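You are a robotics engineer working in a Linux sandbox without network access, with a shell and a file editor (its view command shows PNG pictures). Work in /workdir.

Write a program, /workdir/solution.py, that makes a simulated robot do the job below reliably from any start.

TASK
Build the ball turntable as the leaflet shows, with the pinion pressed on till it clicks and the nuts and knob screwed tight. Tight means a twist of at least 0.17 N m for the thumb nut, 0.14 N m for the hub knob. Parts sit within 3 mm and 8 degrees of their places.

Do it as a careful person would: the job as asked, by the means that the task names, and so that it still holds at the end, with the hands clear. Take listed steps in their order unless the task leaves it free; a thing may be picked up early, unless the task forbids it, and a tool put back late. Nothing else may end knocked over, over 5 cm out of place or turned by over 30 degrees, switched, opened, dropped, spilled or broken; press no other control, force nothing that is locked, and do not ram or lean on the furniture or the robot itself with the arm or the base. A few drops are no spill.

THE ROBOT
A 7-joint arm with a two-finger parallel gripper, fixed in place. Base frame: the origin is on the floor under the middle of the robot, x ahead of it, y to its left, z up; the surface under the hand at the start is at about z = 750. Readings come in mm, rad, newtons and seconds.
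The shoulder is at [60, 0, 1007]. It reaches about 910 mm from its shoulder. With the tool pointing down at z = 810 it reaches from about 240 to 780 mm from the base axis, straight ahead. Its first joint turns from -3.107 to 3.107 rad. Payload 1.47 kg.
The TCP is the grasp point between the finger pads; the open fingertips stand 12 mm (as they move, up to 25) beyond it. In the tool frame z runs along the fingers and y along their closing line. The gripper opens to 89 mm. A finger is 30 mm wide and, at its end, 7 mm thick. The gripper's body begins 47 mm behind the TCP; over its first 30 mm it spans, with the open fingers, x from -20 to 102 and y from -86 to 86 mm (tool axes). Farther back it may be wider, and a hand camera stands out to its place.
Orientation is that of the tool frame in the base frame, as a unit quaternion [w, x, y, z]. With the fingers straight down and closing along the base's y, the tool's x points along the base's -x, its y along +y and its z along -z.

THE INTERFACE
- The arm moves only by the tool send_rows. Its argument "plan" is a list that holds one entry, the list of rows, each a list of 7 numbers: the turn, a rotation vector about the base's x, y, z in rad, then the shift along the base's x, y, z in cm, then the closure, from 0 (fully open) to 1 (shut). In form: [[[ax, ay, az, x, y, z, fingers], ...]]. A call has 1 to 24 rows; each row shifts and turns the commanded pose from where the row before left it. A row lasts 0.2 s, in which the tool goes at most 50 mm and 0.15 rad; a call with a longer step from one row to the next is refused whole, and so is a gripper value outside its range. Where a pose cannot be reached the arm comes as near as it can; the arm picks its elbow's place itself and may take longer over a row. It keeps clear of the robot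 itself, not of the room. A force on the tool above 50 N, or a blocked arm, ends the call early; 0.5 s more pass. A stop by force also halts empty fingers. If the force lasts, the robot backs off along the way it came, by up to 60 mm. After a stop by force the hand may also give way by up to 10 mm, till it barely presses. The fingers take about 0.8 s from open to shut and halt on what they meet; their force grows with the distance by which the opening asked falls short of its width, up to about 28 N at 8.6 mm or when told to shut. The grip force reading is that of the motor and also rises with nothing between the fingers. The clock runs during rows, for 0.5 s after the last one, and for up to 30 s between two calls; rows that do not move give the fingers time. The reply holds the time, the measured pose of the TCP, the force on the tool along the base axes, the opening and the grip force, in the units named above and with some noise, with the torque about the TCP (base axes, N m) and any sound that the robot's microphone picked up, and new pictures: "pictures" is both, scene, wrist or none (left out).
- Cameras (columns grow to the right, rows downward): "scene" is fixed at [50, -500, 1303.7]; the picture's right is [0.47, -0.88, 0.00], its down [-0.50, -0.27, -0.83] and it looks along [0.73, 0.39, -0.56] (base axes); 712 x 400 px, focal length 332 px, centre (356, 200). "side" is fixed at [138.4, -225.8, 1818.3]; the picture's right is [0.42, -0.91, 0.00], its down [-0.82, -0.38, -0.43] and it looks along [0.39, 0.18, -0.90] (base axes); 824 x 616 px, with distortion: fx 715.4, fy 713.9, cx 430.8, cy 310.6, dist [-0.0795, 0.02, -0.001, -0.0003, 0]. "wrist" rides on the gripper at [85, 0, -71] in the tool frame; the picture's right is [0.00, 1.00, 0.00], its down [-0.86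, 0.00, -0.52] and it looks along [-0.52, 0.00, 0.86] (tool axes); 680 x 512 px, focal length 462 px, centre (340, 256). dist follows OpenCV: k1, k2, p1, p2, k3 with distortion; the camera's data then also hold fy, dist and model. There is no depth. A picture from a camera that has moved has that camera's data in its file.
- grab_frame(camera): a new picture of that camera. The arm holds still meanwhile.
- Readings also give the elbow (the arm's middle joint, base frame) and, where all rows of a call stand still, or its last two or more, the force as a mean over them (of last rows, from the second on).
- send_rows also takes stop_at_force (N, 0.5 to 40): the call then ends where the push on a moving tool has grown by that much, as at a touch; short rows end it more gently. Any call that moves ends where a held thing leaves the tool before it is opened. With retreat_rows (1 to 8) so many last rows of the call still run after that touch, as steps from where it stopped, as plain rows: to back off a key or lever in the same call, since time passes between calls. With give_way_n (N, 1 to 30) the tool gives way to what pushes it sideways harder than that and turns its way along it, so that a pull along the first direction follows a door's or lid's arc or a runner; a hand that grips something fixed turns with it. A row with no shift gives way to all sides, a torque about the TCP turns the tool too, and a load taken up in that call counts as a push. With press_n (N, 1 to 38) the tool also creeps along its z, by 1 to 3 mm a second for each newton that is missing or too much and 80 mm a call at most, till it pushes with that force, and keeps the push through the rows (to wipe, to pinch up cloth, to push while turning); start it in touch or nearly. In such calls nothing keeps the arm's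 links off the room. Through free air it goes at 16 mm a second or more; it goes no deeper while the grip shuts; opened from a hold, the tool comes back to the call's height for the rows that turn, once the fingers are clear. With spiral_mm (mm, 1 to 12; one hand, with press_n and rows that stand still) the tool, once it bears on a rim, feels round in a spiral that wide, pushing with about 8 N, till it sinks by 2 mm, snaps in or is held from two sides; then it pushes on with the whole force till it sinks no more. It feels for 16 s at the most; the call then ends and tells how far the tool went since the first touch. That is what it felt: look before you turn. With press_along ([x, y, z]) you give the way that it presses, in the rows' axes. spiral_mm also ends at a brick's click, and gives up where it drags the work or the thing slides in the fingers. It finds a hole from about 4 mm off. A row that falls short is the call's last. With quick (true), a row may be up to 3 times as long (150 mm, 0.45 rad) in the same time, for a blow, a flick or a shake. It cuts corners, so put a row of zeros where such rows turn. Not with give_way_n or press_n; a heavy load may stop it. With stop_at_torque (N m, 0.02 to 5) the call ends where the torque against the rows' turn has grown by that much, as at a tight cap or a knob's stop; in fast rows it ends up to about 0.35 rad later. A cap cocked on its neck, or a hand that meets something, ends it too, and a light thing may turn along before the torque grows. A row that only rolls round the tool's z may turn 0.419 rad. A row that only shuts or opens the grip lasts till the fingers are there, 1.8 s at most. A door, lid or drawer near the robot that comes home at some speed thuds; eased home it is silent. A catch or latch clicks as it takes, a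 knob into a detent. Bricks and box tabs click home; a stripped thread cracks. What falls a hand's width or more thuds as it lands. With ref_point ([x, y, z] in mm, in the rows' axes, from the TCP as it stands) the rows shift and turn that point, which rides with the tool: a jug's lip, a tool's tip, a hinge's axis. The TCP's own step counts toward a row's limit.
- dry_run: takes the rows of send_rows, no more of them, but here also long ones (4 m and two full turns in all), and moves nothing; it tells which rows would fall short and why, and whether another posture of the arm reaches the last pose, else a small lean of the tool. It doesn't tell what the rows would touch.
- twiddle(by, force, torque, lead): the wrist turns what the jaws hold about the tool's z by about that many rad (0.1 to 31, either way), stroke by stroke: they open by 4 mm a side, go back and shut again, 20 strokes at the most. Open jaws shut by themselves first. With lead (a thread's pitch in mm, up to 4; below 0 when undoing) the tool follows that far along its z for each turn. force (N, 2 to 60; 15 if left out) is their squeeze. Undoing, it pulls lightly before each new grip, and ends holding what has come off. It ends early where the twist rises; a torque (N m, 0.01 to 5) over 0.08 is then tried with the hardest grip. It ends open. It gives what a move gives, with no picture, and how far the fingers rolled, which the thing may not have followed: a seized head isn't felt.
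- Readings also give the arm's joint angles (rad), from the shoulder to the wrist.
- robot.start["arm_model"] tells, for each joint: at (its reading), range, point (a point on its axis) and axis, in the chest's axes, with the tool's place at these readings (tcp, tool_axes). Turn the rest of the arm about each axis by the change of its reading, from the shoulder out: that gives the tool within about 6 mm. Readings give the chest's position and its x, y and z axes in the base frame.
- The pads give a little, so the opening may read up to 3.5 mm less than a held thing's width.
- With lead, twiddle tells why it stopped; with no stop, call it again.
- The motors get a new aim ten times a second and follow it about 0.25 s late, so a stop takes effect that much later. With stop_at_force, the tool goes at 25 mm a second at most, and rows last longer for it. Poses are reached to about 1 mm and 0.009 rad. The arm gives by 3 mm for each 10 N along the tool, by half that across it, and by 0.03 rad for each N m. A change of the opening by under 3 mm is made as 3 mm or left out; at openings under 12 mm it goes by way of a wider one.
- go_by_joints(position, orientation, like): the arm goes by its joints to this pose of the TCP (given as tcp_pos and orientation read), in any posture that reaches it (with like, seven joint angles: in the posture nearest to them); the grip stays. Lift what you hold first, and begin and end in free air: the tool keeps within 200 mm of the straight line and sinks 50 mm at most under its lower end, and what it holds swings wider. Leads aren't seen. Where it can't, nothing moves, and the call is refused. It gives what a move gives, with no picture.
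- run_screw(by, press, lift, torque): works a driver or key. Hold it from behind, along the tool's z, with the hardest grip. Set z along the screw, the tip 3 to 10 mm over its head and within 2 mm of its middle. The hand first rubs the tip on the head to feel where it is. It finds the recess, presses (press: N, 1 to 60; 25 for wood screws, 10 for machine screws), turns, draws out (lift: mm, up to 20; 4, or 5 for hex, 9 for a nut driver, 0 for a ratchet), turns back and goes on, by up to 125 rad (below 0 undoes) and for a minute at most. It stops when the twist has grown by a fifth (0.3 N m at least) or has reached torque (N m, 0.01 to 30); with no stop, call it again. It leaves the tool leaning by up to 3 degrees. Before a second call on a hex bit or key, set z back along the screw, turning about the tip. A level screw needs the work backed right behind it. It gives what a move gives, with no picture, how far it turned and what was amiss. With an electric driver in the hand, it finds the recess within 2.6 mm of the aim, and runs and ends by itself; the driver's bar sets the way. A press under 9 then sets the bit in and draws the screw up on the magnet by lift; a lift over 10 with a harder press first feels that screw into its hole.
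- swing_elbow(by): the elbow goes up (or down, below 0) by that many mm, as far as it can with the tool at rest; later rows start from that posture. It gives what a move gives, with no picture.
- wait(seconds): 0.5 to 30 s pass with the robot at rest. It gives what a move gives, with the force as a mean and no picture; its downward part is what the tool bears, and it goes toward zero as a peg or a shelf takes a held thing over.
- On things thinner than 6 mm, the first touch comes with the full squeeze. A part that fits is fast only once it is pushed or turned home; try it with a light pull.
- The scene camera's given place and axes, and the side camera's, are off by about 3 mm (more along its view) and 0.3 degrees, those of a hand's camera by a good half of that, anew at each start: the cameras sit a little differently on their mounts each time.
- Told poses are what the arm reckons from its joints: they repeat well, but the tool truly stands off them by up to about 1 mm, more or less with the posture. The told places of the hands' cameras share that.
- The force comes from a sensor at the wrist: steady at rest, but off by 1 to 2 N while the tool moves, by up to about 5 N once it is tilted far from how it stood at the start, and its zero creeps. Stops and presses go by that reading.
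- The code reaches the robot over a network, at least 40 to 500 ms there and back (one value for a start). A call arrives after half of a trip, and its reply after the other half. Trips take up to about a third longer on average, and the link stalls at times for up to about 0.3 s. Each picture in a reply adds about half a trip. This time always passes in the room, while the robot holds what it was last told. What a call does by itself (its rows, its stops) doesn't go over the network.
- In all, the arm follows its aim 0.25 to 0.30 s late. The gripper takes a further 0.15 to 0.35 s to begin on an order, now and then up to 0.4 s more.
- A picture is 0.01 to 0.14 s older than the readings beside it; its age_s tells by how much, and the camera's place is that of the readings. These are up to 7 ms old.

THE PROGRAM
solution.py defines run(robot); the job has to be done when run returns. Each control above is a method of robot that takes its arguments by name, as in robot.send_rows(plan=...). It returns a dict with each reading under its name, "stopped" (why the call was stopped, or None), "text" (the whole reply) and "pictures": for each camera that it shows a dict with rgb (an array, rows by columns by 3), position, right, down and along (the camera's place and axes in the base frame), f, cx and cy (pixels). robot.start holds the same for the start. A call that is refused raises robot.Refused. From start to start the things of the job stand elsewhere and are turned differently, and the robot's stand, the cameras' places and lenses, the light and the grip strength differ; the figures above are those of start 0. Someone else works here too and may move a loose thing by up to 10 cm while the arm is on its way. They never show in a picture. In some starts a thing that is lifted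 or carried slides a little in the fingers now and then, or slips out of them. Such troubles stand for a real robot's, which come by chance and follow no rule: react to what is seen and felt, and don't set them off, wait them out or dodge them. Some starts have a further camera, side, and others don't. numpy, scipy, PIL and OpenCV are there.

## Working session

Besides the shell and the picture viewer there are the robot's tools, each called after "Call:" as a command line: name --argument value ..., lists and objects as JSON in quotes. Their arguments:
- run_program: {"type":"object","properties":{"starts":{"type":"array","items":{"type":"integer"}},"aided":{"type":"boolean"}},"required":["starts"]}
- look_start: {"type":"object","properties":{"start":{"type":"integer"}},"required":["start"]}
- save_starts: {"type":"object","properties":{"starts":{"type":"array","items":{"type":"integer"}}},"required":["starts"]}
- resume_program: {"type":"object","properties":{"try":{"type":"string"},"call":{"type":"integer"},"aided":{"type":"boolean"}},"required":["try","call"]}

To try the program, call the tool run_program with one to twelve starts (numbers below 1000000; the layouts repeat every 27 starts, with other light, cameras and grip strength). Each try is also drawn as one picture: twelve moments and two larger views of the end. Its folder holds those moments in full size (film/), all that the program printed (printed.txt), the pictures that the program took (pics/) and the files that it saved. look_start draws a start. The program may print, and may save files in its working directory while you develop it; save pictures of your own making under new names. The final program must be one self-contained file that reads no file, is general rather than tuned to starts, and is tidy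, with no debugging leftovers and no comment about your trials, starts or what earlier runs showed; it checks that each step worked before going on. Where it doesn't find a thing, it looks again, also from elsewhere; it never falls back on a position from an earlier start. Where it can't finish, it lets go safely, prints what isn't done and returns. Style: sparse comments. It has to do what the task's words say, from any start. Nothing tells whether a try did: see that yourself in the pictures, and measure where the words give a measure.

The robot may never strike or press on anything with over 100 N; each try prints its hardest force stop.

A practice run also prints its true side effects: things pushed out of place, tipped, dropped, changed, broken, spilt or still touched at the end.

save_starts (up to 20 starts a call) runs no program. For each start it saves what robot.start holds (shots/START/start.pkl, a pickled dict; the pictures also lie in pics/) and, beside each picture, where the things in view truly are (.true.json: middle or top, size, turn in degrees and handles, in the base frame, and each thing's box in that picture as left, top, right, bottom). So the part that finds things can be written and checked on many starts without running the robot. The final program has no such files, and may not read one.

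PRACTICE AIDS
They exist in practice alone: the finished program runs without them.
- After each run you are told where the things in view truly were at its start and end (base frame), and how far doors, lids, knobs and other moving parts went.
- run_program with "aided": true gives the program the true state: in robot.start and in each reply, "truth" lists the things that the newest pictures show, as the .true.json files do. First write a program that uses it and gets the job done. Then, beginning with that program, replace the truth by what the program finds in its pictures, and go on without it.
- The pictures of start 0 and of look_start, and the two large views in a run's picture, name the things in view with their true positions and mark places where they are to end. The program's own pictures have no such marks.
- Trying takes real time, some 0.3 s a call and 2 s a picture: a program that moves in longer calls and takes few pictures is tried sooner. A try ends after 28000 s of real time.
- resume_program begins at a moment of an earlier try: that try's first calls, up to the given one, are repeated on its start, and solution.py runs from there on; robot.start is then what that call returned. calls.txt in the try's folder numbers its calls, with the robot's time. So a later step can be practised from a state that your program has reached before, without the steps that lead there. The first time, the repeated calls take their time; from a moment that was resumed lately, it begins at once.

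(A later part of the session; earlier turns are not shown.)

```bash
cd /workdir && cat src/a_head.py src/b_shape.py src/c_parts.py src/d_view.py
```

```text
"""Builds the ball turntable of the leaflet with one arm and its wrist camera.

Parts are found by colour and shape, then measured by fitting 3-D edge models
to the pictures. Lengths are in mm, angles in rad, forces in N.
"""
import itertools

import cv2
import numpy as np
from scipy.spatial.transform import Rotation

PI = np.pi
UP = np.array([0.0, 0.0, 1.0])
DOWN = np.diag([-1.0, 1.0, -1.0])
LENS_AXES = Rotation.from_rotvec([0, -0.5431, 0]).as_matrix() @ np.array(
    [[0.0, -1, 0], [1, 0, 0], [0, 0, 1]])


def vec(*values):
    return np.array(values, float)


def norm(v):
    return np.linalg.norm(v, axis=-1)


def unit(v):
    return v / np.maximum(norm(v), 1e-9)[..., None]


def turn(rotvec):
    return Rotation.from_rotvec(rotvec).as_matrix()


def rotvec(R):
    return Rotation.from_matrix(R).as_rotvec()


def about_z(angle):
    return turn([0, 0, angle])


def leaning(axis):
    """The shortest turn that takes the vertical to this axis."""
    normal = np.cross(UP, unit(axis))
    return turn(unit(normal) * np.arctan2(norm(normal), unit(axis)[2]))


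def wrap(angle, period=2 * PI):
    return (angle + period / 2) % period - period / 2


class Pose:
    def __init__(self, p=(0, 0, 0), R=None):
        self.p = np.array(p, float)
        self.R = np.eye(3) if R is None else np.array(R, float)

    def __call__(self, points):
        return np.asarray(points, float) @ self.R.T + self.p

    def __matmul__(self, other):
        return Pose(self(other.p), self.R @ other.R)

    def inv(self):
        return Pose(-self.p @ self.R, self.R.T)

    def nudged(self, d):
        """Shifted by d[:3] and turned by d[3:] about its own origin."""
        return Pose(self.p + d[:3], turn(d[3:]) @ self.R)

    def turned(self, R, about):
        """Turned by R, in the outer axes, about a point given in its own."""
        return Pose(self(about) - R @ self.R @ about, R @ self.R)

    @property
    def yaw(self):
        return np.arctan2(self.R[1, 0] - self.R[0, 1], self.R[0, 0] + self.R[1, 1])

    @property
    def tilt(self):
        return np.arccos(np.clip(self.R[2, 2], -1, 1))


def upright(p, yaw=0.0):
    return Pose(p, about_z(yaw))


def raised(pose, by):
    return Pose(pose.p + by * UP, pose.R)


def backed(pose, by):
    return Pose(pose((0, 0, -by)), pose.R)


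def grid(radius, step):
    ticks = np.arange(-(radius // step), radius // step + 1) * step
    cells = np.stack(np.meshgrid(ticks, ticks, 0), -1).reshape(-1, 3)
    return cells[norm(cells) <= radius + 1e-6]


LENS = Pose((85, 0, -71), LENS_AXES)


# ---------------------------------------------------------------- edge models

class Shape:
    """Edges that a part shows, and the solids that hide what lies behind it."""

    def __init__(self):
        self.points = np.zeros((0, 3))
        self.tangents = np.zeros((0, 3))
        self.cones = []
        self.boxes = []
        self.outlines = []
        self.ball = None
        self.under = None
        self.shiny = False
        self.toothless = None

    def edges(self, points, tangents):
        self.points = np.vstack([self.points, points])
        self.tangents = np.vstack([self.tangents, unit(tangents)])
        return self

    def ring(self, r, z, at=(0, 0)):
        a = np.linspace(0, 2 * PI, int(np.clip(5 * r, 20, 120)), endpoint=False)
        c, s = np.cos(a), np.sin(a)
        return self.edges(np.c_[at[0] + r * c, at[1] + r * s, z + 0 * a], np.c_[-s, c, 0 * a])

    def line(self, a, b, step=2.0):
        a, b = vec(*a), vec(*b)
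        n = max(1, int(norm(b - a) / step))
        t = (np.arange(n)[:, None] + 0.5) / n
        return self.edges(a + t * (b - a), np.tile(b - a, (n, 1)))

    def path(self, corners, z, step=2.0, closed=True):
        corners = list(corners)
        for a, b in zip(corners, corners[1:] + corners[:1] * closed):
            self.line((*a, z), (*b, z), step)
        return self

    def cone(self, r0, z0, z1, r1=None, at=(0, 0), outline=True):
        cone = (at[0], at[1], z0, z1, r0, r0 if r1 is None else r1)
        self.cones.append(cone)
        if outline:
            self.outlines.append(cone)
        return self

    def box(self, low, high):
        self.boxes.append((vec(*low), vec(*high)))
        return self

    def gear(self, teeth, tip, root, z0, z1):
        pitch = 2 * PI / teeth
        for k in range(teeth):
            corners = [(r * np.cos((k + a) * pitch), r * np.sin((k + a) * pitch)) for r, a in
                       ((root, -0.3), (tip, -0.13), (tip, 0.13), (root, 0.3), (root, 0.7))]
            self.path(corners, z1, closed=False)
        self.toothless = (self.toothless or Shape()).ring((tip + root) / 2, z1)
        return self.cone(tip - 0.5, z0, z1, outline=False)

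    def below(self, *rings):
        """Rings (radius, height) that count only when the part is seen from its side or below."""
        self.under = Shape()
        for r, z in rings:
            self.under.ring(r, z)
        return self

    def seen_from(self, eye):
        """Edge points and tangents, with the outlines of the round solids."""
        shown = [self, self.under] if self.under and unit(eye)[2] < 0.4 else [self]
        points, tangents = [s.points for s in shown], [s.tangents for s in shown]
        if self.ball:
            to_eye = eye - self.ball * UP
            lift = self.ball ** 2 / norm(to_eye)
            rim = Shape().ring(np.sqrt(self.ball ** 2 - lift ** 2), lift)
            R = leaning(to_eye)
            return rim.points @ R.T + self.ball * UP, rim.tangents @ R.T
        for x, y, z0, z1, r0, r1 in self.outlines:
            d = eye[:2] - (x, y)
            reach = (r0 + (r1 - r0) * (eye[2] - z0) / (z1 - z0)) / max(norm(d), 1e-6)
            if abs(reach) > 0.9:
                continue
            n = max(2, int((z1 - z0) / 1.5))
            t = (np.arange(n)[:, None] + 0.5) / n
            sides = vec(-1, -0.18, 0.18, 1) if self.shiny and unit(eye)[2] < 0.5 else vec(-1, 1)
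            for a in np.arctan2(d[1], d[0]) + np.arccos(reach) * sides:
                low = vec(x + r0 * np.cos(a), y + r0 * np.sin(a), z0)
                high = vec(x + r1 * np.cos(a), y + r1 * np.sin(a), z1)
                points.append(low + t * (high - low))
                tangents.append(np.tile(unit(high - low), (n, 1)))
        return np.vstack(points), np.vstack(tangents)

    def contains(self, P, margin=0.0):
        inside = np.zeros(P.shape[:-1], bool)
        z = P[..., 2]
        for x, y, z0, z1, r0, r1 in self.cones:
            r = r0 + (r1 - r0) * np.clip((z - z0) / (z1 - z0), 0, 1) + margin
            inside |= ((z > z0 - margin) & (z < z1 + margin)
                       & ((P[..., 0] - x) ** 2 + (P[..., 1] - y) ** 2 < r * r))
        for low, high in self.boxes:
            inside |= np.all((P > low - margin) & (P < high + margin), axis=-1)
        return inside

    def surface(self, step=3.0):
        """Points spread over the solids' faces."""
        def ticks(a, b):
            return np.linspace(a, b, 2 + int(abs(b - a) / step))

        out = []
        for x, y, z0, z1, r0, r1 in self.cones:
            levels = [(r0 + (r1 - r0) * (z - z0) / (z1 - z0), z) for z in ticks(z0, z1)]
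            ends = [(r, z) for rim, z in ((r0, z0), (r1, z1)) for r in ticks(0, rim)[:-1]]
            for r, z in levels + ends:
                a = ticks(0, 2 * PI * r) / max(r, 1e-6)
                out.append(np.c_[x + r * np.cos(a), y + r * np.sin(a), z + 0 * a])
        for low, high in self.boxes:
            P = np.stack(np.meshgrid(*map(ticks, low, high)), -1).reshape(-1, 3)
            out.append(P[np.any(P == high, axis=1) | np.any(P == low, axis=1)])
        return np.vstack(out)

    def hides(self, points, eye, margin):
        steps = np.r_[np.arange(1.0, 12, 1.0), np.arange(12.0, 160, 2.0)]
        rays = points[:, None] + steps[:, None] * unit(eye - points)[:, None]
        return self.contains(rays, margin).any(axis=1)


# ---------------------------------------------------------------- the kit
# Each part has its origin in the middle of its underside, z up.

TABLE, MAT, PLATE = 750.0, 756.0, 768.0
TIGHT = 0.25  # N m, with a margin over what nuts and knob need
AXLE, STUDS, CRADLE = (0.0, -46.45), ((-42.0, 0.0), (42.0, 0.0)), (0.0, 34.5)
BOSSES = [(46.3 * np.cos(a), 46.3 * np.sin(a)) for a in np.arange(3) * 2 * PI / 3]


def base_shape():
    """The origin is on the plate's top, under the idler pin."""
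    shape = Shape().path([(-56.6, -100), (56.6, -100), (56.6, 87.2), (-56.6, 87.2)], 0, 4)
    for half in (24.45, 21.7):
        near, far = CRADLE[1] - half, CRADLE[1] + half
        shape.path([(10.8, far), (half, far), (half, near), (-half, near), (-half, far),
                    (-10.8, far)], 7.4, closed=False)
    for side, at in zip((-1, 1), STUDS):
        shape.box((side * 23.1 - 1.3, 10.1, 0), (side * 23.1 + 1.3, 58.9, 7.4))
        shape.cone(2.8, 0, 55, at=at)
    shape.ring(5.8, 27.3).cone(5.8, 0, 27.3).cone(2.86, 27.3, 51)
    shape.ring(8.8, 28, AXLE).cone(8.8, 0, 28, at=AXLE).cone(3.82, 28, 97, at=AXLE)
    return shape.box((-56.6, -100, -12), (56.6, 87.2, 0))


def motor_shape():
    a, b = 20.95, 17.4
    shape = Shape().path([(a, -b), (a, b), (b, a), (-b, a), (-a, b), (-a, -b), (-b, -a), (b, -a)],
                         22.9)
    for x in (-15.5, 15.5):
        shape.ring(1.32, 22.9, (x, 15.5)).ring(1.32, 22.9, (x, -15.5))
    for side, z in itertools.product((-a, a), (7.05, 15.75)):
        shape.line((-16, side, z), (16, side, z), 4).line((side, -16, z), (side, 16, z), 4)
    shape.ring(10.95, 24.8).cone(10.95, 22.9, 24.8, outline=False)
    shape.cone(2.5, 24.8, 37, outline=False).box((-8, a, 1), (8, 27.8, 7))
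    return shape.box((-a, -b, 0), (a, b, 22.9)).box((-b, -a, 0), (b, a, 22.9))


def connector_shape():
    shape = Shape().path([(-8, 21.5), (-8, 27.8), (8, 27.8), (8, 21.5)], 7, 0.7, closed=False)
    for x in (-8, 8):
        shape.line((x, 27.8, 0.7), (x, 27.8, 7), 0.7)
    return shape.line((-8, 27.8, 0.7), (8, 27.8, 0.7), 0.7).box((-8, 21, 0.7), (8, 27.8, 7))


def tube_shape():
    """Its mirroring side shows streaks as well as its outline."""
    shape = Shape().ring(5.9, 46).ring(3.23, 46).cone(5.9, 0, 46).below((5.9, 0), (3.23, 0))
    shape.shiny = True
    return shape


def bridge_shape():
    shape = Shape().box((-52.9, -11.9, 0), (52.9, 11.9, 5)).ring(3.41, 5)
    for side, at in zip((-1, 1), STUDS):
        shape.line((-47, side * 11.92, 5), (47, side * 11.92, 5))
        shape.line((side * 52.9, -6, 5), (side * 52.9, 6, 5)).ring(3.41, 5, at)
    return shape


def platter_shape():
    shape = Shape().ring(66, 5.7).cone(66, 0, 5.7, outline=False)
    for at in BOSSES:
        shape.ring(15.57, 8.75, at).cone(15.57, 5.7, 8.75, at=at, outline=False)
    return shape.ring(11.85, 20).ring(4.16, 20).cone(11.85, 5.7, 20)


def ball_shape():
    shape = Shape()
    shape.ball = 20.0
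    profile = [(20 * np.sin(a), 20 - 20 * np.cos(a)) for a in np.linspace(0, PI, 7)]
    for (r0, z0), (r1, z1) in zip(profile, profile[1:]):
        shape.cone(r0, z0, z1, r1)
    return shape


# Colours as ranges of hue (degrees, from -60), saturation and value. Brass glares from above.
BLUE = [((198, 0.42, 0.15), (230, 1, 1))]
ORANGE = [((15, 0.6, 0.2), (36, 1, 1))]
RED = [((-14, 0.5, 0.12), (14, 1, 1))]
SEAL = [((-20, 0.2, 0.2), (18, 1, 1))]
YELLOW = [((38, 0.5, 0.25), (62, 1, 1))]
BRASS = [((28, 0.27, 0.08), (72, 1, 1)), ((25, 0.03, 0.86), (130, 1, 1))]
BLACK = [((-60, 0, 0), (300, 0.25, 0.38))]
GREY = [((-60, 0, 0.2), (300, 0.2, 0.9))]
PALE = [((-60, 0, 0.3), (300, 0.3, 1))]


class Kind:
    """A sort of part.

    The pads bear on it, width apart, between the heights of grip and stay over ledge. Its edges
    repeat so often in a turn; it can be gripped from so many sides (0: any). Tipped over, it
    comes to rest at one of the tilts; if it flips, either end may be up.
    """

    def __init__(self, name, shape, colour, width=0, grip=None, ledge=-5, repeats=0, sides=0,
                 offsets=(0,), tilts=(), flips=False, share=0.8, shut=0):
        self.name, self.shape, self.colour, self.share = name, shape, colour, share
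        self.width, self.grip, self.ledge, self.offsets = width, grip, ledge, offsets
        self.shut = shut
        self.repeats, self.sides, self.tilts, self.flips = repeats, sides, (0, *tilts), flips
        self.cloud = shape.surface()
        self.height = self.cloud[:, 2].max()
        self.radius = norm(self.cloud[:, :2]).max()
        self.middle = UP * self.height / 2

    def resting(self, tilt):
        """Its pose on a floor at z = 0."""
        pose = Pose(R=turn((0, tilt, 0)))
        return Pose(-pose(self.middle) * (1, 1, 0) - UP * pose(self.cloud)[:, 2].min(), pose.R)


BASE = Kind("base", base_shape(), GREY, repeats=1, share=0.5)
BEARING = Kind("bearing", Shape().ring(10.9, 7).ring(9.35, 7).ring(5.87, 7).ring(4.14, 7)
               .cone(10.9, 0, 7), SEAL, 21.8, (-2, 7), flips=True, share=0.3)
MOTOR = Kind("motor", motor_shape(), PALE, 41.9, (9.5, 22.9), 9, repeats=4, sides=4)
DOUBLE_GEAR = Kind("double gear", Shape().gear(32, 25.4, 22.4, 0, 6).gear(14, 11.9, 9, 6, 18)
                   .ring(3.13, 18), PALE, 20, (7.5, 18), 7.2, repeats=32)
PINION = Kind("pinion", Shape().gear(14, 11.85, 8.97, 0, 12).ring(2.55, 12), BRASS, 20, (1.5, 12),
              repeats=14, tilts=[PI / 2], flips=True)
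BIG_GEAR = Kind("big gear", Shape().gear(48, 37.4, 34.5, 0, 8).ring(9.9, 37).ring(4.14, 37)
                .cone(9.9, 8, 37), ORANGE, 19.8, (19, 37), 10, repeats=48)
TUBE = Kind("spacer tube", tube_shape(), PALE, 11.8, (33, 46), tilts=[PI / 2], flips=True,
            share=0.5)
BRIDGE = Kind("bridge", bridge_shape(), BLUE, 23.8, (-1, 5), repeats=2, sides=2,
              offsets=(-26, 26), flips=True)
NUT = Kind("thumb nut", Shape().ring(12.23, 13).ring(3.13, 13).cone(12.23, 4, 13)
           .cone(7, 0, 4, outline=False), BRASS, 24.5, (3, 13), tilts=[PI / 2, PI])
PLATTER = Kind("platter", platter_shape(), BLUE, 23.7, (11, 20), 10.5, repeats=3)
KNOB = Kind("knob", Shape().ring(12.9, 17.2).cone(12.9, 4, 17.2).cone(7, 0, 4, outline=False),
            BLACK, 25.8, (5, 17), tilts=[PI / 2, PI])
STAND = Kind("ball stand", Shape().ring(14.6, 30).ring(8.92, 30).ring(18.5, 0)
             .cone(18.5, 0, 30, 14.6), RED, 33, (14, 30), tilts=[1.7, PI])
BALL = Kind("ball", ball_shape(), YELLOW, 40, (10, 20), shut=30)
CONNECTOR = connector_shape()


class Thing:
    def __init__(self, kind, pose, merit=0.0):
        self.kind, self.pose, self.merit = kind, pose, merit
        self.placed = False

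    @property
    def middle(self):
        return self.pose(self.kind.middle)


# --------------------------------------------------------------------- vision

def sample(image, uv):
    flat = np.ascontiguousarray(uv, np.float32).reshape(-1, 2)
    count = len(flat)
    grid = np.vstack([flat, np.zeros((1024 - count % 1024, 2), np.float32)]).reshape(-1, 1024, 2)
    out = cv2.remap(image, grid, None, cv2.INTER_LINEAR, borderMode=cv2.BORDER_REPLICATE)
    return out.reshape(grid.shape[0] * 1024, -1)[:count].reshape(uv.shape[:-1] + image.shape[2:])


def edge_field(rgb):
    """Each pixel's edge direction, as cosine and sine of twice its angle, faded where weak."""
    gx, gy = (cv2.Sobel(rgb, -1, *d, ksize=3) / 8 for d in ((1, 0), (0, 1)))
    field = np.dstack([(gx * gx - gy * gy).sum(axis=2), (2 * gx * gy).sum(axis=2)])
    return field / (norm(field) + 8 * np.sqrt(norm(field)) + 1e-6)[..., None]


def doubled(normals):
    nx, ny = normals.T
    return np.c_[nx * nx - ny * ny, 2 * nx * ny]


def fingertip(gap):
    """How far the fingertips stand beyond the TCP."""
    return np.sqrt(55.0 ** 2 - (gap / 2 - 9) ** 2) - 29.5


class View:
    """A wrist picture together with the poses of camera and tool."""

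    def __init__(self, reply, lens):
        picture = reply["pictures"]["wrist"]
        self.f, self.centre = picture["f"], vec(picture["cx"], picture["cy"]) - 0.5
        u, _, v = np.linalg.svd(np.array([picture[k] for k in ("right", "down", "along")]).T)
        self.tool = Pose(reply["tcp_pos"], u @ v @ LENS_AXES.T)
        self.gap = reply["finger_gap"]
        self.rgb = cv2.GaussianBlur(picture["rgb"].astype(np.float32), (0, 0), 0.7)
        self.size = vec(*self.rgb.shape[1::-1])
        self.hsv = cv2.cvtColor(self.rgb / 255, cv2.COLOR_RGB2HSV)
        self.hsv[..., 0] = (self.hsv[..., 0] + 60) % 360 - 60
        self.calibrate(lens)

    def calibrate(self, lens):
        self.camera = self.tool @ lens
        self.eye = self.camera.p
        self.free = np.ones(self.rgb.shape[:2], np.uint8)
        tip = fingertip(self.gap) - 1.85
        for side in (-1, 1):
            corners = [(x * wide, side * (self.gap / 2 + y), tip - back) for x in (-1, 1)
                       for back, wide, thick in ((-0.5, 16, 7.6), (37, 16, 14), (53, 17, 34))
                       for y in (-0.3, thick)]
            self.blank(self.free, self.tool(corners))
        inner = cv2.erode(self.free, np.ones((3, 3), np.uint8), borderValue=0)
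        self.field = edge_field(self.rgb) * inner[..., None]

    def blank(self, mask, corners):
        uv = np.clip(self.project(corners), -20000, 20000)
        cv2.fillConvexPoly(mask, cv2.convexHull(np.int32(uv.round())), 0)

    def coloured(self, colour):
        return np.max([cv2.inRange(self.hsv, vec(*a), vec(*b)) for a, b in colour], axis=0) // 255

    def project(self, points):
        q = (points - self.camera.p) @ self.camera.R
        return self.centre + self.f * q[..., :2] / np.maximum(q[..., 2:], 1e-3)

    def on_plane(self, uv, z):
        uv = np.asarray(uv, float)
        ray = np.concatenate([(uv - self.centre) / self.f, np.ones_like(uv[..., :1])], -1)
        ray = ray @ self.camera.R.T
        return self.eye + ray * ((z - self.eye[2]) / ray[..., 2:])

    def shows(self, uv, border=4):
        inside = np.all((uv > border) & (uv < self.size - border), axis=-1)
        return inside & (sample(self.free, uv) > 0)

    def normals(self, points, tangents):
        along = unit(self.project(points + 0.1 * tangents) - self.project(points))
        return np.c_[-along[:, 1], along[:, 0]]

    def visible(self, shape, pose, others=(), most=1000):
        """The edge points of the shape (own frame) that nothing hides."""
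        eye = pose.inv()(self.eye)
        points, tangents = shape.seen_from(eye)
        points, tangents = (a[::1 + len(a) // most] for a in (points, tangents))
        keep = self.shows(self.project(pose(points))) & ~shape.hides(points, eye, -0.25)
        for other, where in others:
            back = where.inv()
            keep[keep] = ~other.hides(back(pose(points[keep])), back(self.eye), 0.4)
        return points[keep], tangents[keep]

    def find_edges(self, uv, normals, reach):
        """Offset (pixels, along the normals) and strength of the best edge near each point."""
        s = np.arange(-np.ceil(reach) - 1.5, np.ceil(reach) + 1.6, 0.5)
        along = np.c_[normals[:, 1], -normals[:, 0]]
        line = uv[:, None] + s[:, None] * normals[:, None]
        profile = sum(sample(self.rgb, line + k * along[:, None]) for k in (-1, 0, 1)) / 3
        slope, s = norm(profile[:, 2:] - profile[:, :-2]), s[1:-1]
        peak = (slope[:, 1:-1] >= slope[:, :-2]) & (slope[:, 1:-1] > slope[:, 2:])
        merit = peak * np.sqrt(slope[:, 1:-1]) * np.exp(-0.5 * (s[1:-1] / (0.7 * reach)) ** 2)
        k, row = merit.argmax(axis=1) + 1, np.arange(len(uv))
        a, b, c = slope[row, k - 1], slope[row, k], slope[row, k + 1]
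        offset = s[k] + 0.25 * np.clip((a - c) / np.minimum(a - 2 * b + c, -1e-6), -1, 1)
        return offset, b * peak[row, k - 1]


def finger_edges(gap):
    shape, tip, y = Shape(), fingertip(gap) - 1.85, gap / 2 + 0.09
    for k in (-1, 1):
        shape.line((-11, k * y, tip - 0.11), (11, k * y, tip - 0.11), 1.5)
        shape.line((-14.74, k * y, tip - 3), (-14.74, k * y, tip - 22), 1.3)
        shape.line((15.83, k * (y + 6.88), tip - 2), (15.83, k * (y + 6.88), tip - 14), 0.9)
        shape.line((14.83, k * (y + 3), tip), (14.83, k * (y + 6), tip), 0.5)
    return shape


def lens_from_fingers(views):
    """The camera's true seat on the hand, from where the fingers show in its pictures."""
    lens, stiffness = LENS, 2 / np.square([1.5] * 3 + [0.002] * 3)
    for reach in (16, 10, 6, 3, 2, 2):
        H = np.diag(stiffness)
        g = -stiffness * np.r_[lens.p - LENS.p, rotvec(lens.R @ LENS.R.T)]
        for view in views:
            shape = finger_edges(view.gap)
            points, shots = view.tool(shape.points), []
            for d in np.vstack([1e-3 * np.eye(6), np.zeros(6)]):
                view.camera = view.tool @ lens.nudged(d)
                shots.append(view.project(points))
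            uv, normals = shots.pop(), view.normals(points, shape.tangents @ view.tool.R.T)
            offset, strength = view.find_edges(uv, normals, reach)
            J = ((np.array(shots) - uv) * normals).sum(axis=2).T / 1e-3
            weight = np.clip((strength - 5) / 30, 0, 1) / (1 + (offset / max(0.5, reach / 3)) ** 2)
            weight *= (uv[:, 1] < view.size[1] - 5) / len(views)
            H, g = H + J.T @ (J * weight[:, None]), g + J.T @ (weight * offset)
        lens = lens.nudged(np.linalg.solve(H, g))
    return lens
```

```bash
cd /workdir && cat src/e_fit.py src/f_arm.py src/g_find.py
```

```text
class Fit:
    def __init__(self, pose, support, count):
        self.pose, self.support, self.count = pose, support, count


def scan(shape, poses, views, shifts=np.zeros((1, 3)), others=()):
    """Of these poses, each moved by each shift, the one whose edges match best, and its merit.

    Edges along and across the part's main direction both have to match.
    """
    best = (poses[0], -1.0)
    for pose in poses:
        totals, counts = np.zeros((len(shifts), 2)), np.zeros(2)
        for view in views:
            points, tangents = view.visible(shape, pose, others, 200)
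            if len(points):
                expected = doubled(view.normals(pose(points), tangents @ pose.R.T))
                seen = sample(view.field, view.project(pose(points) + shifts[:, None]))
                along = expected @ expected.mean(axis=0) > 0
                totals += (seen * expected).sum(axis=2) @ np.c_[along, ~along]
                counts += along.sum(), (~along).sum()
        merits = np.sort(totals / (counts + 5), axis=1) @ (0.7, 0.3)
        if merits.max() > best[1]:
            best = (Pose(pose.p + shifts[merits.argmax()], pose.R), merits.max())
    return best


def fit(shape, pose, views, sigma, others=(), in_hand=False, prior=None,
        reaches=(4, 3, 2, 1.5, 1.5)):
    """Least-squares pose from edges; sigma tells how far it may stray from the prior."""
    prior = prior or pose
    stiffness = 2.0 / np.square(sigma)
    for reach in reaches:
        stray = np.r_[pose.p - prior.p, rotvec(pose.R @ prior.R.T)]
        H, g, hits, count = np.diag(stiffness), -stiffness * stray, 0, 0
        for view in views:
            frame = view.tool if in_hand else Pose()
            where = frame @ pose
            points, tangents = view.visible(shape, where, others)
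            if not len(points):
                continue
            uv = view.project(where(points))
            normals = view.normals(where(points), tangents @ where.R.T)
            offset, strength = view.find_edges(uv, normals, reach)
            J = np.array([((view.project((frame @ pose.nudged(d))(points)) - uv) * normals).sum(1)
                          for d in 1e-3 * np.eye(6)]).T / 1e-3
            weight = np.clip((strength - 2) / 12, 0, 1) / (1 + (offset / max(0.5, reach / 3)) ** 2)
            H, g = H + J.T @ (J * weight[:, None]), g + J.T @ (weight * offset)
            hits, count = hits + np.sum((strength > 4) & (abs(offset) < 0.9)), count + len(points)
        pose = pose.nudged(np.linalg.solve(H, g))
    return Fit(pose, hits / max(count, 1), count)


# ------------------------------------------------------------------------ arm

SHOULDER = vec(60, 0, 1007)
OPEN = 88.9


def hand(p, yaw, lean=(0, 0, 0)):
    """Tool pose: fingers down, turned by yaw, then leant by a rotation vector."""
    return Pose(p, turn(lean) @ about_z(yaw) @ DOWN)


def yaw_and_lean(pose):
    axis = np.cross(UP, -pose.R[:, 2])
    lean = unit(axis) * np.arctan2(norm(axis), -pose.R[2, 2])
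    return Pose(R=turn(-lean) @ pose.R @ DOWN).yaw, lean


def azimuth(p):
    return np.arctan2(p[1], p[0] - SHOULDER[0])


def wrist_point(pose, forearm=None):
    """Where the forearm ends, from the shoulder."""
    along = pose.R[:, 2]
    flange = pose.p - 247 * along - SHOULDER
    forearm = flange if forearm is None else forearm
    return flange - 76 * unit(forearm - (forearm @ along) * along)


def wrist_joints(pose):
    """The forearm's roll, the wrist's bend and the hand's roll, with the elbow up."""
    along, forearm = pose.R[:, 2], None
    for _ in range(3):
        wrist = wrist_point(pose, forearm)
        reach, out = np.clip(norm(wrist), 60, 648), unit(wrist * (1, 1, 0))
        dip = (np.arccos((351 ** 2 + reach ** 2 - 298 ** 2) / (2 * 351 * reach)) + 0.22
               - np.arcsin(unit(wrist)[2]))
        forearm = np.cos(dip) * out - np.sin(dip) * UP
    side, under = vec(-out[1], out[0], 0), -np.sin(dip) * out - np.cos(dip) * UP
    x, y, z = forearm @ pose.R
    return np.arctan2(along @ side, along @ under), np.arctan2(np.hypot(x, y), z), np.arctan2(-y, x)


def spare_reach(pose):
    return 630 - norm(wrist_point(pose))


def within_reach(pose):
    while spare_reach(pose) < 0:
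        pose = Pose(pose.p - 3 * unit((pose.p - SHOULDER) * (1, 1, 0)), pose.R)
    return pose


def between(start, goal, step):
    """Poses from after start up to goal, turning the way round that the wrist allows."""
    (yaw0, lean0), (yaw1, lean1) = yaw_and_lean(start), yaw_and_lean(goal)
    spin = wrap(yaw1 - yaw0)
    if abs(spin) > 0.3 or norm(goal.p - start.p) > 100:
        before, after = (azimuth(p.p) - sum(wrist_joints(p)[::2]) for p in (start, goal))
        spin += 2 * PI * round((after - before - spin) / (2 * PI))
    count = int(np.ceil(max(norm(goal.p - start.p) / step,
                            (abs(spin) + norm(lean1 - lean0)) / 0.145, 1)))
    return [hand(start.p + t * (goal.p - start.p), yaw0 + t * spin, lean0 + t * (lean1 - lean0))
            for t in np.arange(1, count + 1) / count]


def camera_at(eye, target, yaw=-PI / 2):
    """The tool pose that has the camera at eye, looking at target."""
    R = hand(eye, yaw).R
    now, wanted = R @ LENS.R[:, 2], unit(vec(*target) - eye)
    axis = np.cross(now, wanted)
    R = turn(unit(axis) * np.arctan2(norm(axis), now @ wanted)) @ R
    return Pose(eye - R @ LENS.p, R)


class Arm:
    """Keeps track of the commanded pose, so that goals can be given outright."""

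    def __init__(self, robot):
        self.robot = robot
        self.open_to(robot.start["finger_gap"])
        self.heard = ""
        self.take(robot.start, True)

    def take(self, reply, resync=False, arrived=True):
        self.reply = reply
        w, x, y, z = reply["orientation"]
        self.pose = Pose(reply["tcp_pos"], Rotation.from_quat([x, y, z, w]).as_matrix())
        self.gap = reply["finger_gap"]
        self.stopped = reply["stopped"] or ""
        self.heard += str(reply.get("heard") or "")
        if resync or self.stopped or arrived and norm(self.pose.p - self.aim.p) > 6:
            self.aim = self.pose

    def send(self, rows, picture=False, **options):
        for k in range(0, len(rows), 24):
            plan = [[[float(v) for v in row] for row in rows[k:k + 24]]]
            last = k + 24 >= len(rows)
            if picture and last:
                options["pictures"] = "wrist"
            self.take(self.robot.send_rows(plan=plan, **options), "press_n" in options, last)
            if self.stopped:
                break
        return self.reply

    def still(self, count=1):
        return [[0, 0, 0, 0, 0, 0, self.closure]] * count

    def rows_to(self, goal, step):
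        rows = []
        for pose in between(self.aim, goal, step):
            rows.append([*rotvec(pose.R @ self.aim.R.T), *(pose.p - self.aim.p) / 10, self.closure])
            self.aim = pose
        return rows

    def move(self, *goals, step=48.0, rest=0, **options):
        rows = [row for goal in goals for row in self.rows_to(goal, step)]
        return self.send(rows + self.still(rest), **options)

    def settle(self, goal, within=0.35):
        """The joints move in steps, so each fresh approach lands a little differently."""
        bias = np.zeros(3)
        for k in range(7):
            aim = Pose(goal.p + bias, goal.R)
            self.move(*[raised(aim, 5 + k % 3)] * (k > 0), aim)
            miss = (goal.p - self.pose.p) * (1, 1, 0)
            if self.stopped or norm(miss) < within + 0.03 * k:
                break
            bias += 0.4 * miss

    def lower(self, by, step, force):
        """Straight down; tells whether a touch came first."""
        goal = raised(self.aim, self.pose.p[2] - by - self.aim.p[2])
        self.move(goal, step=step, stop_at_force=force)
        return bool(self.stopped)

    def press(self, force, rows, **options):
        self.send(self.still(rows), press_n=force, press_along=[0, 0, -1], **options)

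    def open_to(self, gap):
        """Sets the opening for the rows to come."""
        self.closure = float(np.clip(1 - gap / OPEN, 0, 1))

    def grip(self, gap):
        self.open_to(gap)
        self.send(self.still(2))
        if self.stopped:
            self.send(self.still(3))

    def twiddle(self, **options):
        """Turns what the jaws hold, then rolls the open hand back from its joint's end."""
        self.take(self.robot.twiddle(**options), True)
        self.open_to(self.gap)
        why, wrist = self.stopped, self.reply["joint angles"][6]
        self.send([[0, 0, 0.14 * np.sign(wrist), 0, 0, 0, self.closure]]
                  * int((abs(wrist) - 2.1) / 0.14))
        self.aim = Pose(self.aim.p, self.pose.R)
        return why

    @property
    def awry(self):
        """Whether the elbow has wandered aside or the wrist has folded over."""
        _, pitch, swing, _, roll, bend, _ = self.reply["joint angles"]
        return abs(swing) > 1.3 or abs(swing * pitch) > 0.6 or abs(roll) > 2.1 or bend < 0

    def straighten(self):
        """Rises, and takes up the posture with the elbow up."""
        self.aim = self.pose
        self.move(within_reach(raised(self.aim, max(1050 - self.aim.p[2], 0))), step=25)
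        around = azimuth(self.aim.p)
        self.by_joints(hand(SHOULDER + about_z(around) @ (450, 0, 50), around - 2))

    def by_joints(self, goal):
        x, y, z, w = Rotation.from_matrix(goal.R).as_quat()
        like = [azimuth(goal.p), 0.2, 0, 1.7, *wrist_joints(goal)]
        self.aim = goal
        self.take(self.robot.go_by_joints(
            position=goal.p.tolist(), orientation=[float(v) for v in (w, x, y, z)],
            like=[float(v) for v in like]))


# ------------------------------------------------------------ finding the parts

WORKSPACE = (230, 860), (-580, 620)
# In the base's frame: the mat, and the corners of the leaflet and the bin.
MAT_CORNERS = vec(-122, -358), vec(147, 320)
LEAFLET = [(x, y, z - 18) for y in (-270, 280) for x, z in ((155, 0), (300, 255), (330, 0))]
PLATE_BOX = list(itertools.product((-58, 58), (-102, 89), (-12, 8)))
BIN = list(itertools.product((-135, 185), (-640, -428), (-18, 64)))


def hiders(things, kind, pose):
    return [(t.kind.shape, t.pose) for t in things
            if norm((t.pose.p - pose.p)[:2]) < t.kind.radius + kind.radius + 60]


def overlap(a, b):
    small, large = sorted((a, b), key=lambda thing: thing.kind.radius)
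    points = small.pose(small.kind.cloud[::5])
    return max(large.kind.shape.contains(large.pose.inv()(points + dz * UP), 1).mean()
               for dz in (-20, -10, 0, 10)) > 0.12


def showing(views, point):
    return [view for view in views if view.shows(view.project(point[None]))[0]]


def colour_share(kind, pose, views, others):
    """How much of the part's upper side has its colour, against what is usual."""
    points = kind.cloud[::1 + len(kind.cloud) // 400]
    points = pose(points[~kind.shape.hides(points, 1e4 * pose.R[2], 0.2)])
    shares = [0.0]
    for view in views:
        seen = view.shows(view.project(points))
        for shape, where in others:
            seen &= ~shape.hides(where.inv()(points), where.inv()(view.eye), 0)
        if seen.mean() > 0.3:
            shares.append(sample(view.coloured(kind.colour), view.project(points[seen])).mean())
    return min(max(shares) / kind.share, 1.0)


def turnings(kind, pose, step, about):
    """The pose at all those turns about the vertical that show other edges."""
    repeats, reach = kind.repeats, kind.radius
    if pose.tilt > 0.6 and pose.tilt < PI - 0.3:
        repeats, reach = 1 + kind.flips, max(kind.radius, kind.height / 2)
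    count = int(np.ceil(2 * PI * reach / repeats / step / 1.5)) if repeats else 1
    return [pose.turned(about_z(2 * PI * k / count / max(repeats, 1)), about)
            for k in range(count)]


def tooth_turns(kind, pose):
    steps = np.arange(4) * PI / 2 / kind.repeats if kind.shape.toothless else [0]
    return [pose @ upright((0, 0, 0), a) for a in steps]


def judged(kind, pose, views, others):
    edges = scan(kind.shape, [pose], views, others=others)[1]
    return Thing(kind, pose, edges * colour_share(kind, pose, views, others) ** 2)


def refine(kind, pose, views, others):
    """The thing as it fits best near this pose: resting level, unless it is plainly tilted."""
    def fitted(start, slack, handicap):
        sigma = (3, 3, 2, slack, slack, 0.1)
        pose = fit(kind.shape, start, views, sigma, others, reaches=(5, 4, 3, 2, 1.5, 1.5)).pose
        thing = judged(kind, pose, views, others)
        thing.merit -= handicap
        return thing

    rest = min(kind.tilts + (PI,) * kind.flips, key=lambda tilt: abs(tilt - pose.tilt))
    top = UP * kind.shape.points[:, 2].mean() if rest == 0 and kind is not BALL else kind.middle
    level = pose.turned(turn(unit(np.cross(UP, pose.R[:, 2])) * (rest - pose.tilt)), top)
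    found = [fitted(level, 0.004, 0)]
    if kind is BALL or kind is TUBE and rest != PI / 2:
        return found[0]
    found.append(fitted(pose if abs(rest - pose.tilt) > 0.03 else found[0].pose, 0.1, 0.015))
    if 0.05 < found[-1].merit < 0.45 and rest == 0 and kind.radius < 40:
        poses = [p.turned(turn(tilt * about_z(a)[0]), top) for p in tooth_turns(kind, level)
                 for tilt in (0.2, 0.4) for a in np.arange(8) * PI / 4]
        tilted, _ = scan(kind.shape, poses, views[-1:], grid(4, 1), others)
        found.append(fitted(tilted, 0.1, 0.03))
    return max(found, key=lambda thing: thing.merit)


def facing(motor, views):
    """The motor's pose turned so that its connector is where the pictures show one."""
    def evidence(pose, view):
        shown = len(view.visible(CONNECTOR, pose, body)[0]) / len(CONNECTOR.points)
        return scan(CONNECTOR, [pose], [view], grid(1, 0.5), body)[1] - 0.25 * shown

    body = [(Shape().box((-21, -21, 0), (21, 21, 23)), motor)]
    poses = [motor @ upright((0, 0, 0), k * PI / 2) for k in range(4)]
    return max(poses, key=lambda pose: sum(evidence(pose, view) for view in views))


def glimpses(kind, tilt, view, ignored):
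    """Rough poses on the mat's level, with merits, from a top-down warp of the picture."""
    step = np.clip(kind.radius / 12, 1.5 if kind.repeats else 1, 3)
    rest, shape = kind.resting(tilt), kind.shape.toothless or kind.shape
    points, tangents = shape.seen_from(1e4 * rest.R[2])
    shown = ~shape.hides(points, 1e4 * rest.R[2], -0.25)
    level = np.percentile(rest(points[shown])[:, 2], 55, method="nearest")
    shown &= abs(rest(points)[:, 2] - level) < 8

    corners = view.on_plane(view.size * [(0, 0), (0, 1), (1, 0), (1, 1)], MAT + level)
    xs, ys = (np.arange(max(corners[:, k].min(), low), min(corners[:, k].max(), high), step)
              for k, (low, high) in enumerate(WORKSPACE))
    uv = view.project(np.stack(np.meshgrid(xs, ys, MAT + level), -1)[:, :, 0])
    usable = cv2.erode(view.free, np.ones((5, 5), np.uint8), borderValue=0)
    for hull in ignored:
        view.blank(usable, hull)
    usable = np.float32(sample(usable, uv))
    blur = (step - 0.95) * view.f / (view.eye[2] - MAT)
    field = edge_field(sample(cv2.GaussianBlur(view.rgb, (0, 0), blur), uv)) * usable[..., None]
    tint = usable * sample(view.coloured(kind.colour), uv)
    tint = cv2.GaussianBlur(tint, (0, 0), 0.4 * min(kind.radius, 30) / step)

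    poses = [rest] if kind.shape.toothless and not tilt else turnings(kind, rest, step, kind.middle)
    half, merits = int(max(kind.radius, kind.height) / step) + 2, []
    for pose in poses:
        kernel = np.zeros((2, 2 * half + 1, 2 * half + 1), np.float32)
        col, row = np.int32(np.round(pose(points[shown])[:, :2] / step + half)).T
        expected = -doubled(unit((tangents[shown] @ pose.R.T)[:, :2])) / shown.sum()
        for k in (0, 1):
            np.add.at(kernel[k], (row, col), expected[:, k])
        merits.append(sum(cv2.filter2D(field[..., k], -1, kernel[k], borderType=cv2.BORDER_CONSTANT)
                          for k in (0, 1)))
    merit = np.max(merits, axis=0) * np.minimum(tint / kind.share, 1)
    merit *= np.hypot(*np.meshgrid(xs - SHOULDER[0], ys)) < 840
    peaks = (merit > 0.12) & (merit == cv2.dilate(merit, np.ones((9, 9), np.uint8)))
    for row, col in zip(*np.nonzero(peaks)):
        pose = poses[np.argmax([m[row, col] for m in merits])]
        spot = vec(xs[col], ys[row], MAT + level)
        yield merit[row, col], Pose(pose.p + spot - level * UP, pose.R), spot, view


def candidates(kind, views, floor, known=(), ignored=(), most=7, tipped=False):
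    """Things of this kind that the views may show, the likeliest first."""
    found = []
    for tilt in kind.tilts if tipped or kind is TUBE else (0,):
        rough, spots = [g for view in views for g in glimpses(kind, tilt, view, ignored)], []
        for merit, pose, spot, view in sorted(rough, key=lambda glimpse: -glimpse[0]):
            if len(spots) == most or any(norm(spot - s) < 0.5 * kind.radius + 9 for s in spots):
                continue
            spots.append(spot)
            ray = (view.eye - spot) / (view.eye - spot)[2]
            pose = Pose(pose.p + (floor(spot) - MAT) * ray, pose.R)
            others = hiders(known, kind, pose)
            pose, _ = scan(kind.shape, tooth_turns(kind, pose), [view], grid(3, 1), others)
            seen = [v for v in showing(views, spot) if v is not view] + [view]
            if len(seen) > 1:
                pose, _ = scan(kind.shape, [pose], seen, np.arange(-7.5, 14, 1.5)[:, None] * ray,
                               others)
            thing = refine(kind, pose, seen, others)
            if kind.shape.toothless and not tilt:  # teeth blur from afar
                thing.merit = max(thing.merit, merit - 0.42)
            sunk = floor(thing.pose.p) - thing.pose(kind.cloud)[:, 2].min()
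            thing.merit *= 1 - np.clip((sunk - 8) / 6, 0, 0.7) * (kind is not BASE)
            found.append(thing)
    return sorted(found, key=lambda thing: -thing.merit)
```

```bash
cd /workdir && cat src/h_plan.py
```

```text
# ------------------------------------------------------------------- planning

KEEP_OUT = np.vstack([
    [(155 + 0.57 * z, y, z - 18) for z in range(0, 260, 10) for y in range(-270, 280, 10)],
    Shape().box(np.min(BIN, axis=0), np.max(BIN, axis=0)).surface(7)])
FLIP = turn((PI, 0, 0))


def hand_boxes(gap):
    """The half of the hand with y > 0, as boxes in the tool frame."""
    y, tip = gap / 2, fingertip(gap)
    return [((-16, y, tip - 20), (16, y + 7, tip)), ((-16, y, tip - 42), (16, y + 14, tip - 17)),
            ((-19, y + 4, -80), (19, y + 34, tip - 42)), ((-22, 0, -80), (102, 50, -47)),
            ((-50, 0, -300), (110, 60, -77))]


def clearance(tool, boxes, cloud):
    P = tool.inv()(cloud)
    P[:, 1] = abs(P[:, 1])
    P = P[(abs(P[:, 0] - 20) < 130) & (P[:, 1] < 130)]
    gaps = [norm(np.maximum(np.maximum(low - P, P - high), 0)).min(initial=30)
            for low, high in boxes]
    return min(gaps)


def hand_corners(gap):
    """The points of the hand that come nearest to the table; the body's have a margin."""
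    tips = [(x, side * (gap / 2 + y), fingertip(gap) - back) for side in (-1, 1) for y in (0, 7, 14)
            for x, back in ((-15, 3), (-12, 0), (0, 0), (12, 0), (15, 3))]
    return np.array(tips + [(x, side * high[1], high[2] + 4) for low, high in hand_boxes(gap)[2:]
                            for x in (low[0] - 4, high[0] + 4) for side in (-1, 1)])


def spins(count):
    return [upright((0, 0, 0), a) for a in np.arange(count) * 2 * PI / count]


def right_way_up(kind, pose):
    """The poses that look the same as this one and are fit to start from."""
    flipped = pose @ Pose(2 * kind.middle, FLIP)
    return [p for p in (pose, flipped) if p.tilt < 2.2] if kind.flips else [pose]


def grasps(kind, tilt, goal):
    """Tool poses in the part's frame, each with a cost, to take it from one tilt to another."""
    tip, tipping = fingertip(kind.width), abs(tilt - goal) > 0.7
    if goal and not tipping:
        for lean in (-PI / 2, PI / 2):
            R = DOWN @ turn((0, lean, 0))
            yield Pose(kind.middle - R @ (0, 0, tip - 0.3 * kind.width), R), 0
        return
    end = Pose(UP * sum(kind.grip), FLIP) if tilt > 2.4 else Pose()
    leans = (0.5, 0.65, 0.8, 0.95, 1.1) if tipping else (0, 0.2, 0.4, 0.6)
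    for lean, shift, offset, height in itertools.product(
            sorted({*leans, *np.negative(leans)}), (0, -7, 7), kind.offsets,
            np.arange(kind.grip[0], kind.grip[1] - 3.4, 2.4)):
        R = DOWN @ turn((0, lean, 0))
        tool = end @ Pose(vec(offset, 0, height) - R @ (shift, 0, tip), R)
        if tool([(-15, 0, tip), (15, 0, tip)])[:, 2].min() >= kind.ledge:
            yield tool, 40 * abs(lean) + 0.4 * abs(shift) + 0.8 * (height - kind.grip[0])


def posture_cost(tool):
    """Infinite where the arm can't go; else least with the fingers down and room to spare."""
    lean, spare = np.arccos(np.clip(-tool.R[2, 2], -1, 1)), spare_reach(raised(tool, 30))
    if lean > 1.25 or spare < 0 or norm(tool((0, 0, -247))[:2]) < 265:
        return np.inf
    roll, bend, wrist = wrist_joints(tool)
    bent = np.sin(bend) * np.cos(roll)
    if bent < 0.1 or abs(wrist) > 2.8:
        return np.inf
    inward = -tool.R[:2, 2] @ unit((tool.p - SHOULDER)[:2])
    return (10 * (lean + max(inward, 0)) + 30 * max(0.35 - bent, 0) + 0.2 * max(15 - spare, 0)
            + max(abs(wrist) - 1.8, 0))


def room_cost(room):
    return np.inf if room < 1.5 else 30 / room - 1


def angle_between(a, b):
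    return np.arccos(np.clip((np.sum(a.R * b.R) - 1) / 2, -1, 1))


class Trouble(Exception):
    """A step went wrong and has to be tried afresh."""


class Seat:
    """Where a part belongs on another; it enters from so high and may drop the last bit."""

    def __init__(self, kind, on=None, at=(0, 0), z=0, entry=0, turns=24, drops=(0,), pitch=0,
                 tilt=0):
        self.kind, self.on, self.at, self.entry = kind, on, vec(*at, z), entry
        self.turns, self.drops, self.pitch, self.tilt = turns, drops, pitch, tilt
        self.thing, self.tried = None, False

    def target(self):
        under = self.on.thing.pose if self.on else Pose()
        return upright(under.p, under.yaw) @ Pose(self.at)

    def ways(self, hold):
        """The poses, in the target's frame, in which a part so held may come to rest."""
        if not self.tilt:
            return spins(self.turns)
        roll = upright((0, 0, 0), np.arctan2(hold.R[1, 0], hold.R[1, 1]))
        return [spin @ self.kind.resting(self.tilt) @ roll @ side
                for spin in spins(self.turns) for side in spins(2)]

    def holds(self, thing):
        target = self.target()
        miss = thing.pose.p - target.p
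        turned = wrap(thing.pose.yaw - target.yaw, 2 * PI / self.turns) if self.turns < 24 else 0
        return (norm(miss[:2]) < 2.5 and abs(miss[2]) < 2.9 and abs(turned) < 0.09
                and thing.pose.tilt < 0.09)


def leaflet():
    """The seats, in the order of the leaflet's steps."""
    base = Seat(BASE)
    motor = Seat(MOTOR, base, CRADLE, 0, 8, turns=1)
    platter = Seat(PLATTER, base, AXLE, 72, 26, turns=3)
    stands = [Seat(STAND, platter, at, 5.7, 4) for at in BOSSES]
    return [base, Seat(BEARING, base, AXLE, 28, 70, drops=(0, 4, 8, 12)), motor,
            Seat(DOUBLE_GEAR, base, (0, 0), 27.3, 24), Seat(PINION, motor, (0, 0), 27, 10.5),
            Seat(BIG_GEAR, base, AXLE, 35, 63),
            *[Seat(TUBE, base, at, 0, 56, drops=(0, 4, 8, 12, 20, 30, 40)) for at in STUDS],
            Seat(BRIDGE, base, (0, 0), 46, 10, turns=2, drops=(1, 3)),
            *[Seat(NUT, base, at, 51, 6, pitch=1.0) for at in STUDS], platter,
            Seat(KNOB, platter, (0, 0), 20, 7, pitch=1.25), *stands,
            *[Seat(BALL, stand, (0, 0), 27.9, 3) for stand in stands]]


class Bench:
    """What is known of the things on the table, and where that leaves room for the hand."""

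    def __init__(self):
        self.seats = leaflet()
        self.things, self.shunned = [], []
        self.held = self.hold = None

    @property
    def base(self):
        return self.seats[0].thing

    def others(self, thing=None):
        return [t for t in self.things if t is not thing and t is not self.held]

    def loose(self, kind):
        return [t for t in self.things if t.kind is kind and not t.placed]

    def wanted(self, kind):
        return sum(seat.kind is kind and not seat.thing for seat in self.seats)

    def cloud(self, near, radius=220, without=None):
        parts = [t.pose(t.kind.cloud) for t in self.others(without)]
        cloud = np.vstack(parts + [self.base.pose(KEEP_OUT)])
        return cloud[norm(cloud[:, :2] - near[:2]) < radius]

    def floor(self, points, margin=0.0):
        xy = self.base.pose.inv()(points)[..., :2]
        on = [np.all((xy + margin > low) & (xy - margin < high), axis=-1)
              for low, high in ((PLATE_BOX[0][:2], PLATE_BOX[-1][:2]), MAT_CORNERS)]
        return np.select(on, [PLATE, MAT], TABLE)

    def grounded(self, tool, corners):
        points = tool(corners)
        return (points[:, 2] - self.floor(points, 3)).min() < 1.2

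    def route(self, start, goal, gaps):
        """Up, across and down, no higher than the things on the way call for."""
        boxes = [box for gap in gaps for box in hand_boxes(gap)]
        if self.held:
            P = self.hold(self.held.kind.cloud)
            boxes.append(((P[:, 0].min(), 0, P[:, 2].min()),
                          (P[:, 0].max(), abs(P[:, 1]).max(), P[:, 2].max())))
        cloud = self.cloud((start.p + goal.p) / 2, norm(goal.p - start.p) / 2 + 220)[::2]
        lowest = max(start.p[2], goal.p[2])
        for z in np.arange(lowest, max(lowest + 1, 1100), 15):
            ends = [within_reach(raised(pose, z - pose.p[2])) for pose in (start, goal)]
            if all(clearance(pose, boxes, cloud) > 14 for pose in between(*ends, 20)):
                break
        return [*ends, goal]

    def overlook(self, point, near, pitch=0.5, distance=170):
        """A tool pose, turned much like near, with the camera on the point; at 0.5 from above."""
        cloud, best = self.cloud(point)[::2], (np.inf, None)
        for spin, lean, extra in itertools.product(spins(12), (0.5, 0.25, 0), (0, 50, 100)):
            R = spin.R @ DOWN @ turn((0, lean, 0))
            tool = Pose(point - R @ LENS((0, -0.1 * distance, distance + extra)), R)
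            cost = (posture_cost(tool) + 40 * abs(lean - pitch) + 0.06 * extra
                    + 2 * angle_between(tool, near))
            if cost < best[0] and clearance(tool, hand_boxes(OPEN), cloud) > 15:
                best = (cost, tool)
        if not best[1]:
            raise Trouble("it is out of reach")
        return best[1]

    def placing(self, seat, hold, cloud):
        """The cheapest way to bring a part so held to its seat: cost, its pose there, drop."""
        kind, target, best = seat.kind, seat.target(), (np.inf, None, 0)
        boxes = hand_boxes(kind.width) + hand_boxes(kind.width + 7)[:3]
        corners, liked = hand_corners(kind.width), -2 if seat.on else azimuth(target.p) - PI / 2
        for drop, way in itertools.product(seat.drops, seat.ways(hold)):
            tool = raised(target @ way, drop) @ hold.inv()
            cost = posture_cost(tool) + drop + 0.7 * abs(wrap(yaw_and_lean(tool)[0] - liked))
            if (cost < best[0] and spare_reach(raised(tool, seat.entry + 10 - drop)) > 0
                    and not self.grounded(tool, corners)):
                cost += room_cost(clearance(tool, boxes, cloud))
                best = min(best, (cost, way, drop), key=lambda option: option[0])
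        return best

    def grasp_options(self, thing, seat, near):
        kind = thing.kind
        shunned = [tool for tool in self.shunned if norm(tool.p - thing.middle) < 70]
        for pose in right_way_up(kind, thing.pose):
            lying = 0.7 < pose.tilt < 2.4
            level = np.arctan2(pose.R[2, 1], pose.R[2, 0]) if lying else 0
            for index, (grasp, cost) in enumerate(grasps(kind, pose.tilt, seat.tilt)):
                if seat.pitch and grasp.R[2, 2] > -0.999:
                    continue
                for spin in spins(2 if lying else kind.sides or 24):
                    tool = pose @ upright((0, 0, 0), level) @ spin @ grasp
                    extra = posture_cost(tool) + 1.5 * angle_between(tool, near) + sum(
                        15 * max(0, 1 - angle_between(tool, other)) for other in shunned)
                    yield cost + extra, index, pose, tool

    def plan_grasp(self, thing, seat, near):
        """How to take the thing so that it can go to the seat: its pose, the tool's, the opening."""
        kind, best, placings = thing.kind, (np.inf,), {}
        cloud, around = (self.cloud(p, without=thing) for p in (thing.pose.p, seat.target().p))
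        corners = np.vstack([hand_corners(kind.width), hand_corners(kind.width + 18)])
        for cost, index, pose, tool in sorted(self.grasp_options(thing, seat, near),
                                              key=lambda option: option[0]):
            if cost >= best[0]:
                break
            if self.grounded(tool, corners):
                continue
            room, opening = min(
                (room_cost(clearance(tool, hand_boxes(gap) + hand_boxes(kind.width)[:2], cloud))
                 + extra, gap) for gap, extra in ((kind.width + 18, 0), (kind.width + 9, 3)))
            if cost + room < best[0]:
                key = index if seat.turns == 24 else id(tool)
                if key not in placings:
                    placings[key] = self.placing(seat, tool.inv() @ pose, around)[0]
                if cost + room + placings[key] < best[0]:
                    best = (cost + room + placings[key], pose, tool, opening)
        return best[1:]

    def spare_seat(self, thing, tilt=0):
        """A free place on the bare table to set a part down."""
        def merit(spot):
            room = norm((self.cloud(spot, without=thing) - spot)[:, :2]).min(initial=200)
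            return min(room, thing.kind.radius + 90) - 0.02 * norm(spot - thing.pose.p)

        spot = max((self.base.pose((x, y, 0)) for x in (-175, -205) for y in range(-200, 300, 30)),
                   key=merit)
        return Seat(thing.kind, None, spot[:2], TABLE, 5, drops=(0, 2, 5), tilt=tilt)

    def plan(self, thing, seat, near):
        """The thing's next stop and the grasp for it; it turns by a quarter at the most each time."""
        kind = thing.kind
        tilt = min(pose.tilt for pose in right_way_up(kind, thing.pose))
        stops = [seat] if tilt < 0.7 or kind is TUBE else []
        stops += [self.spare_seat(thing, rest) for rest in kind.tilts[:2] if abs(rest - tilt) < 2.2]
        for stop in stops:
            grasp = self.plan_grasp(thing, stop, near)
            if grasp:
                return stop, *grasp
        raise Trouble("there is no way to take it")
```

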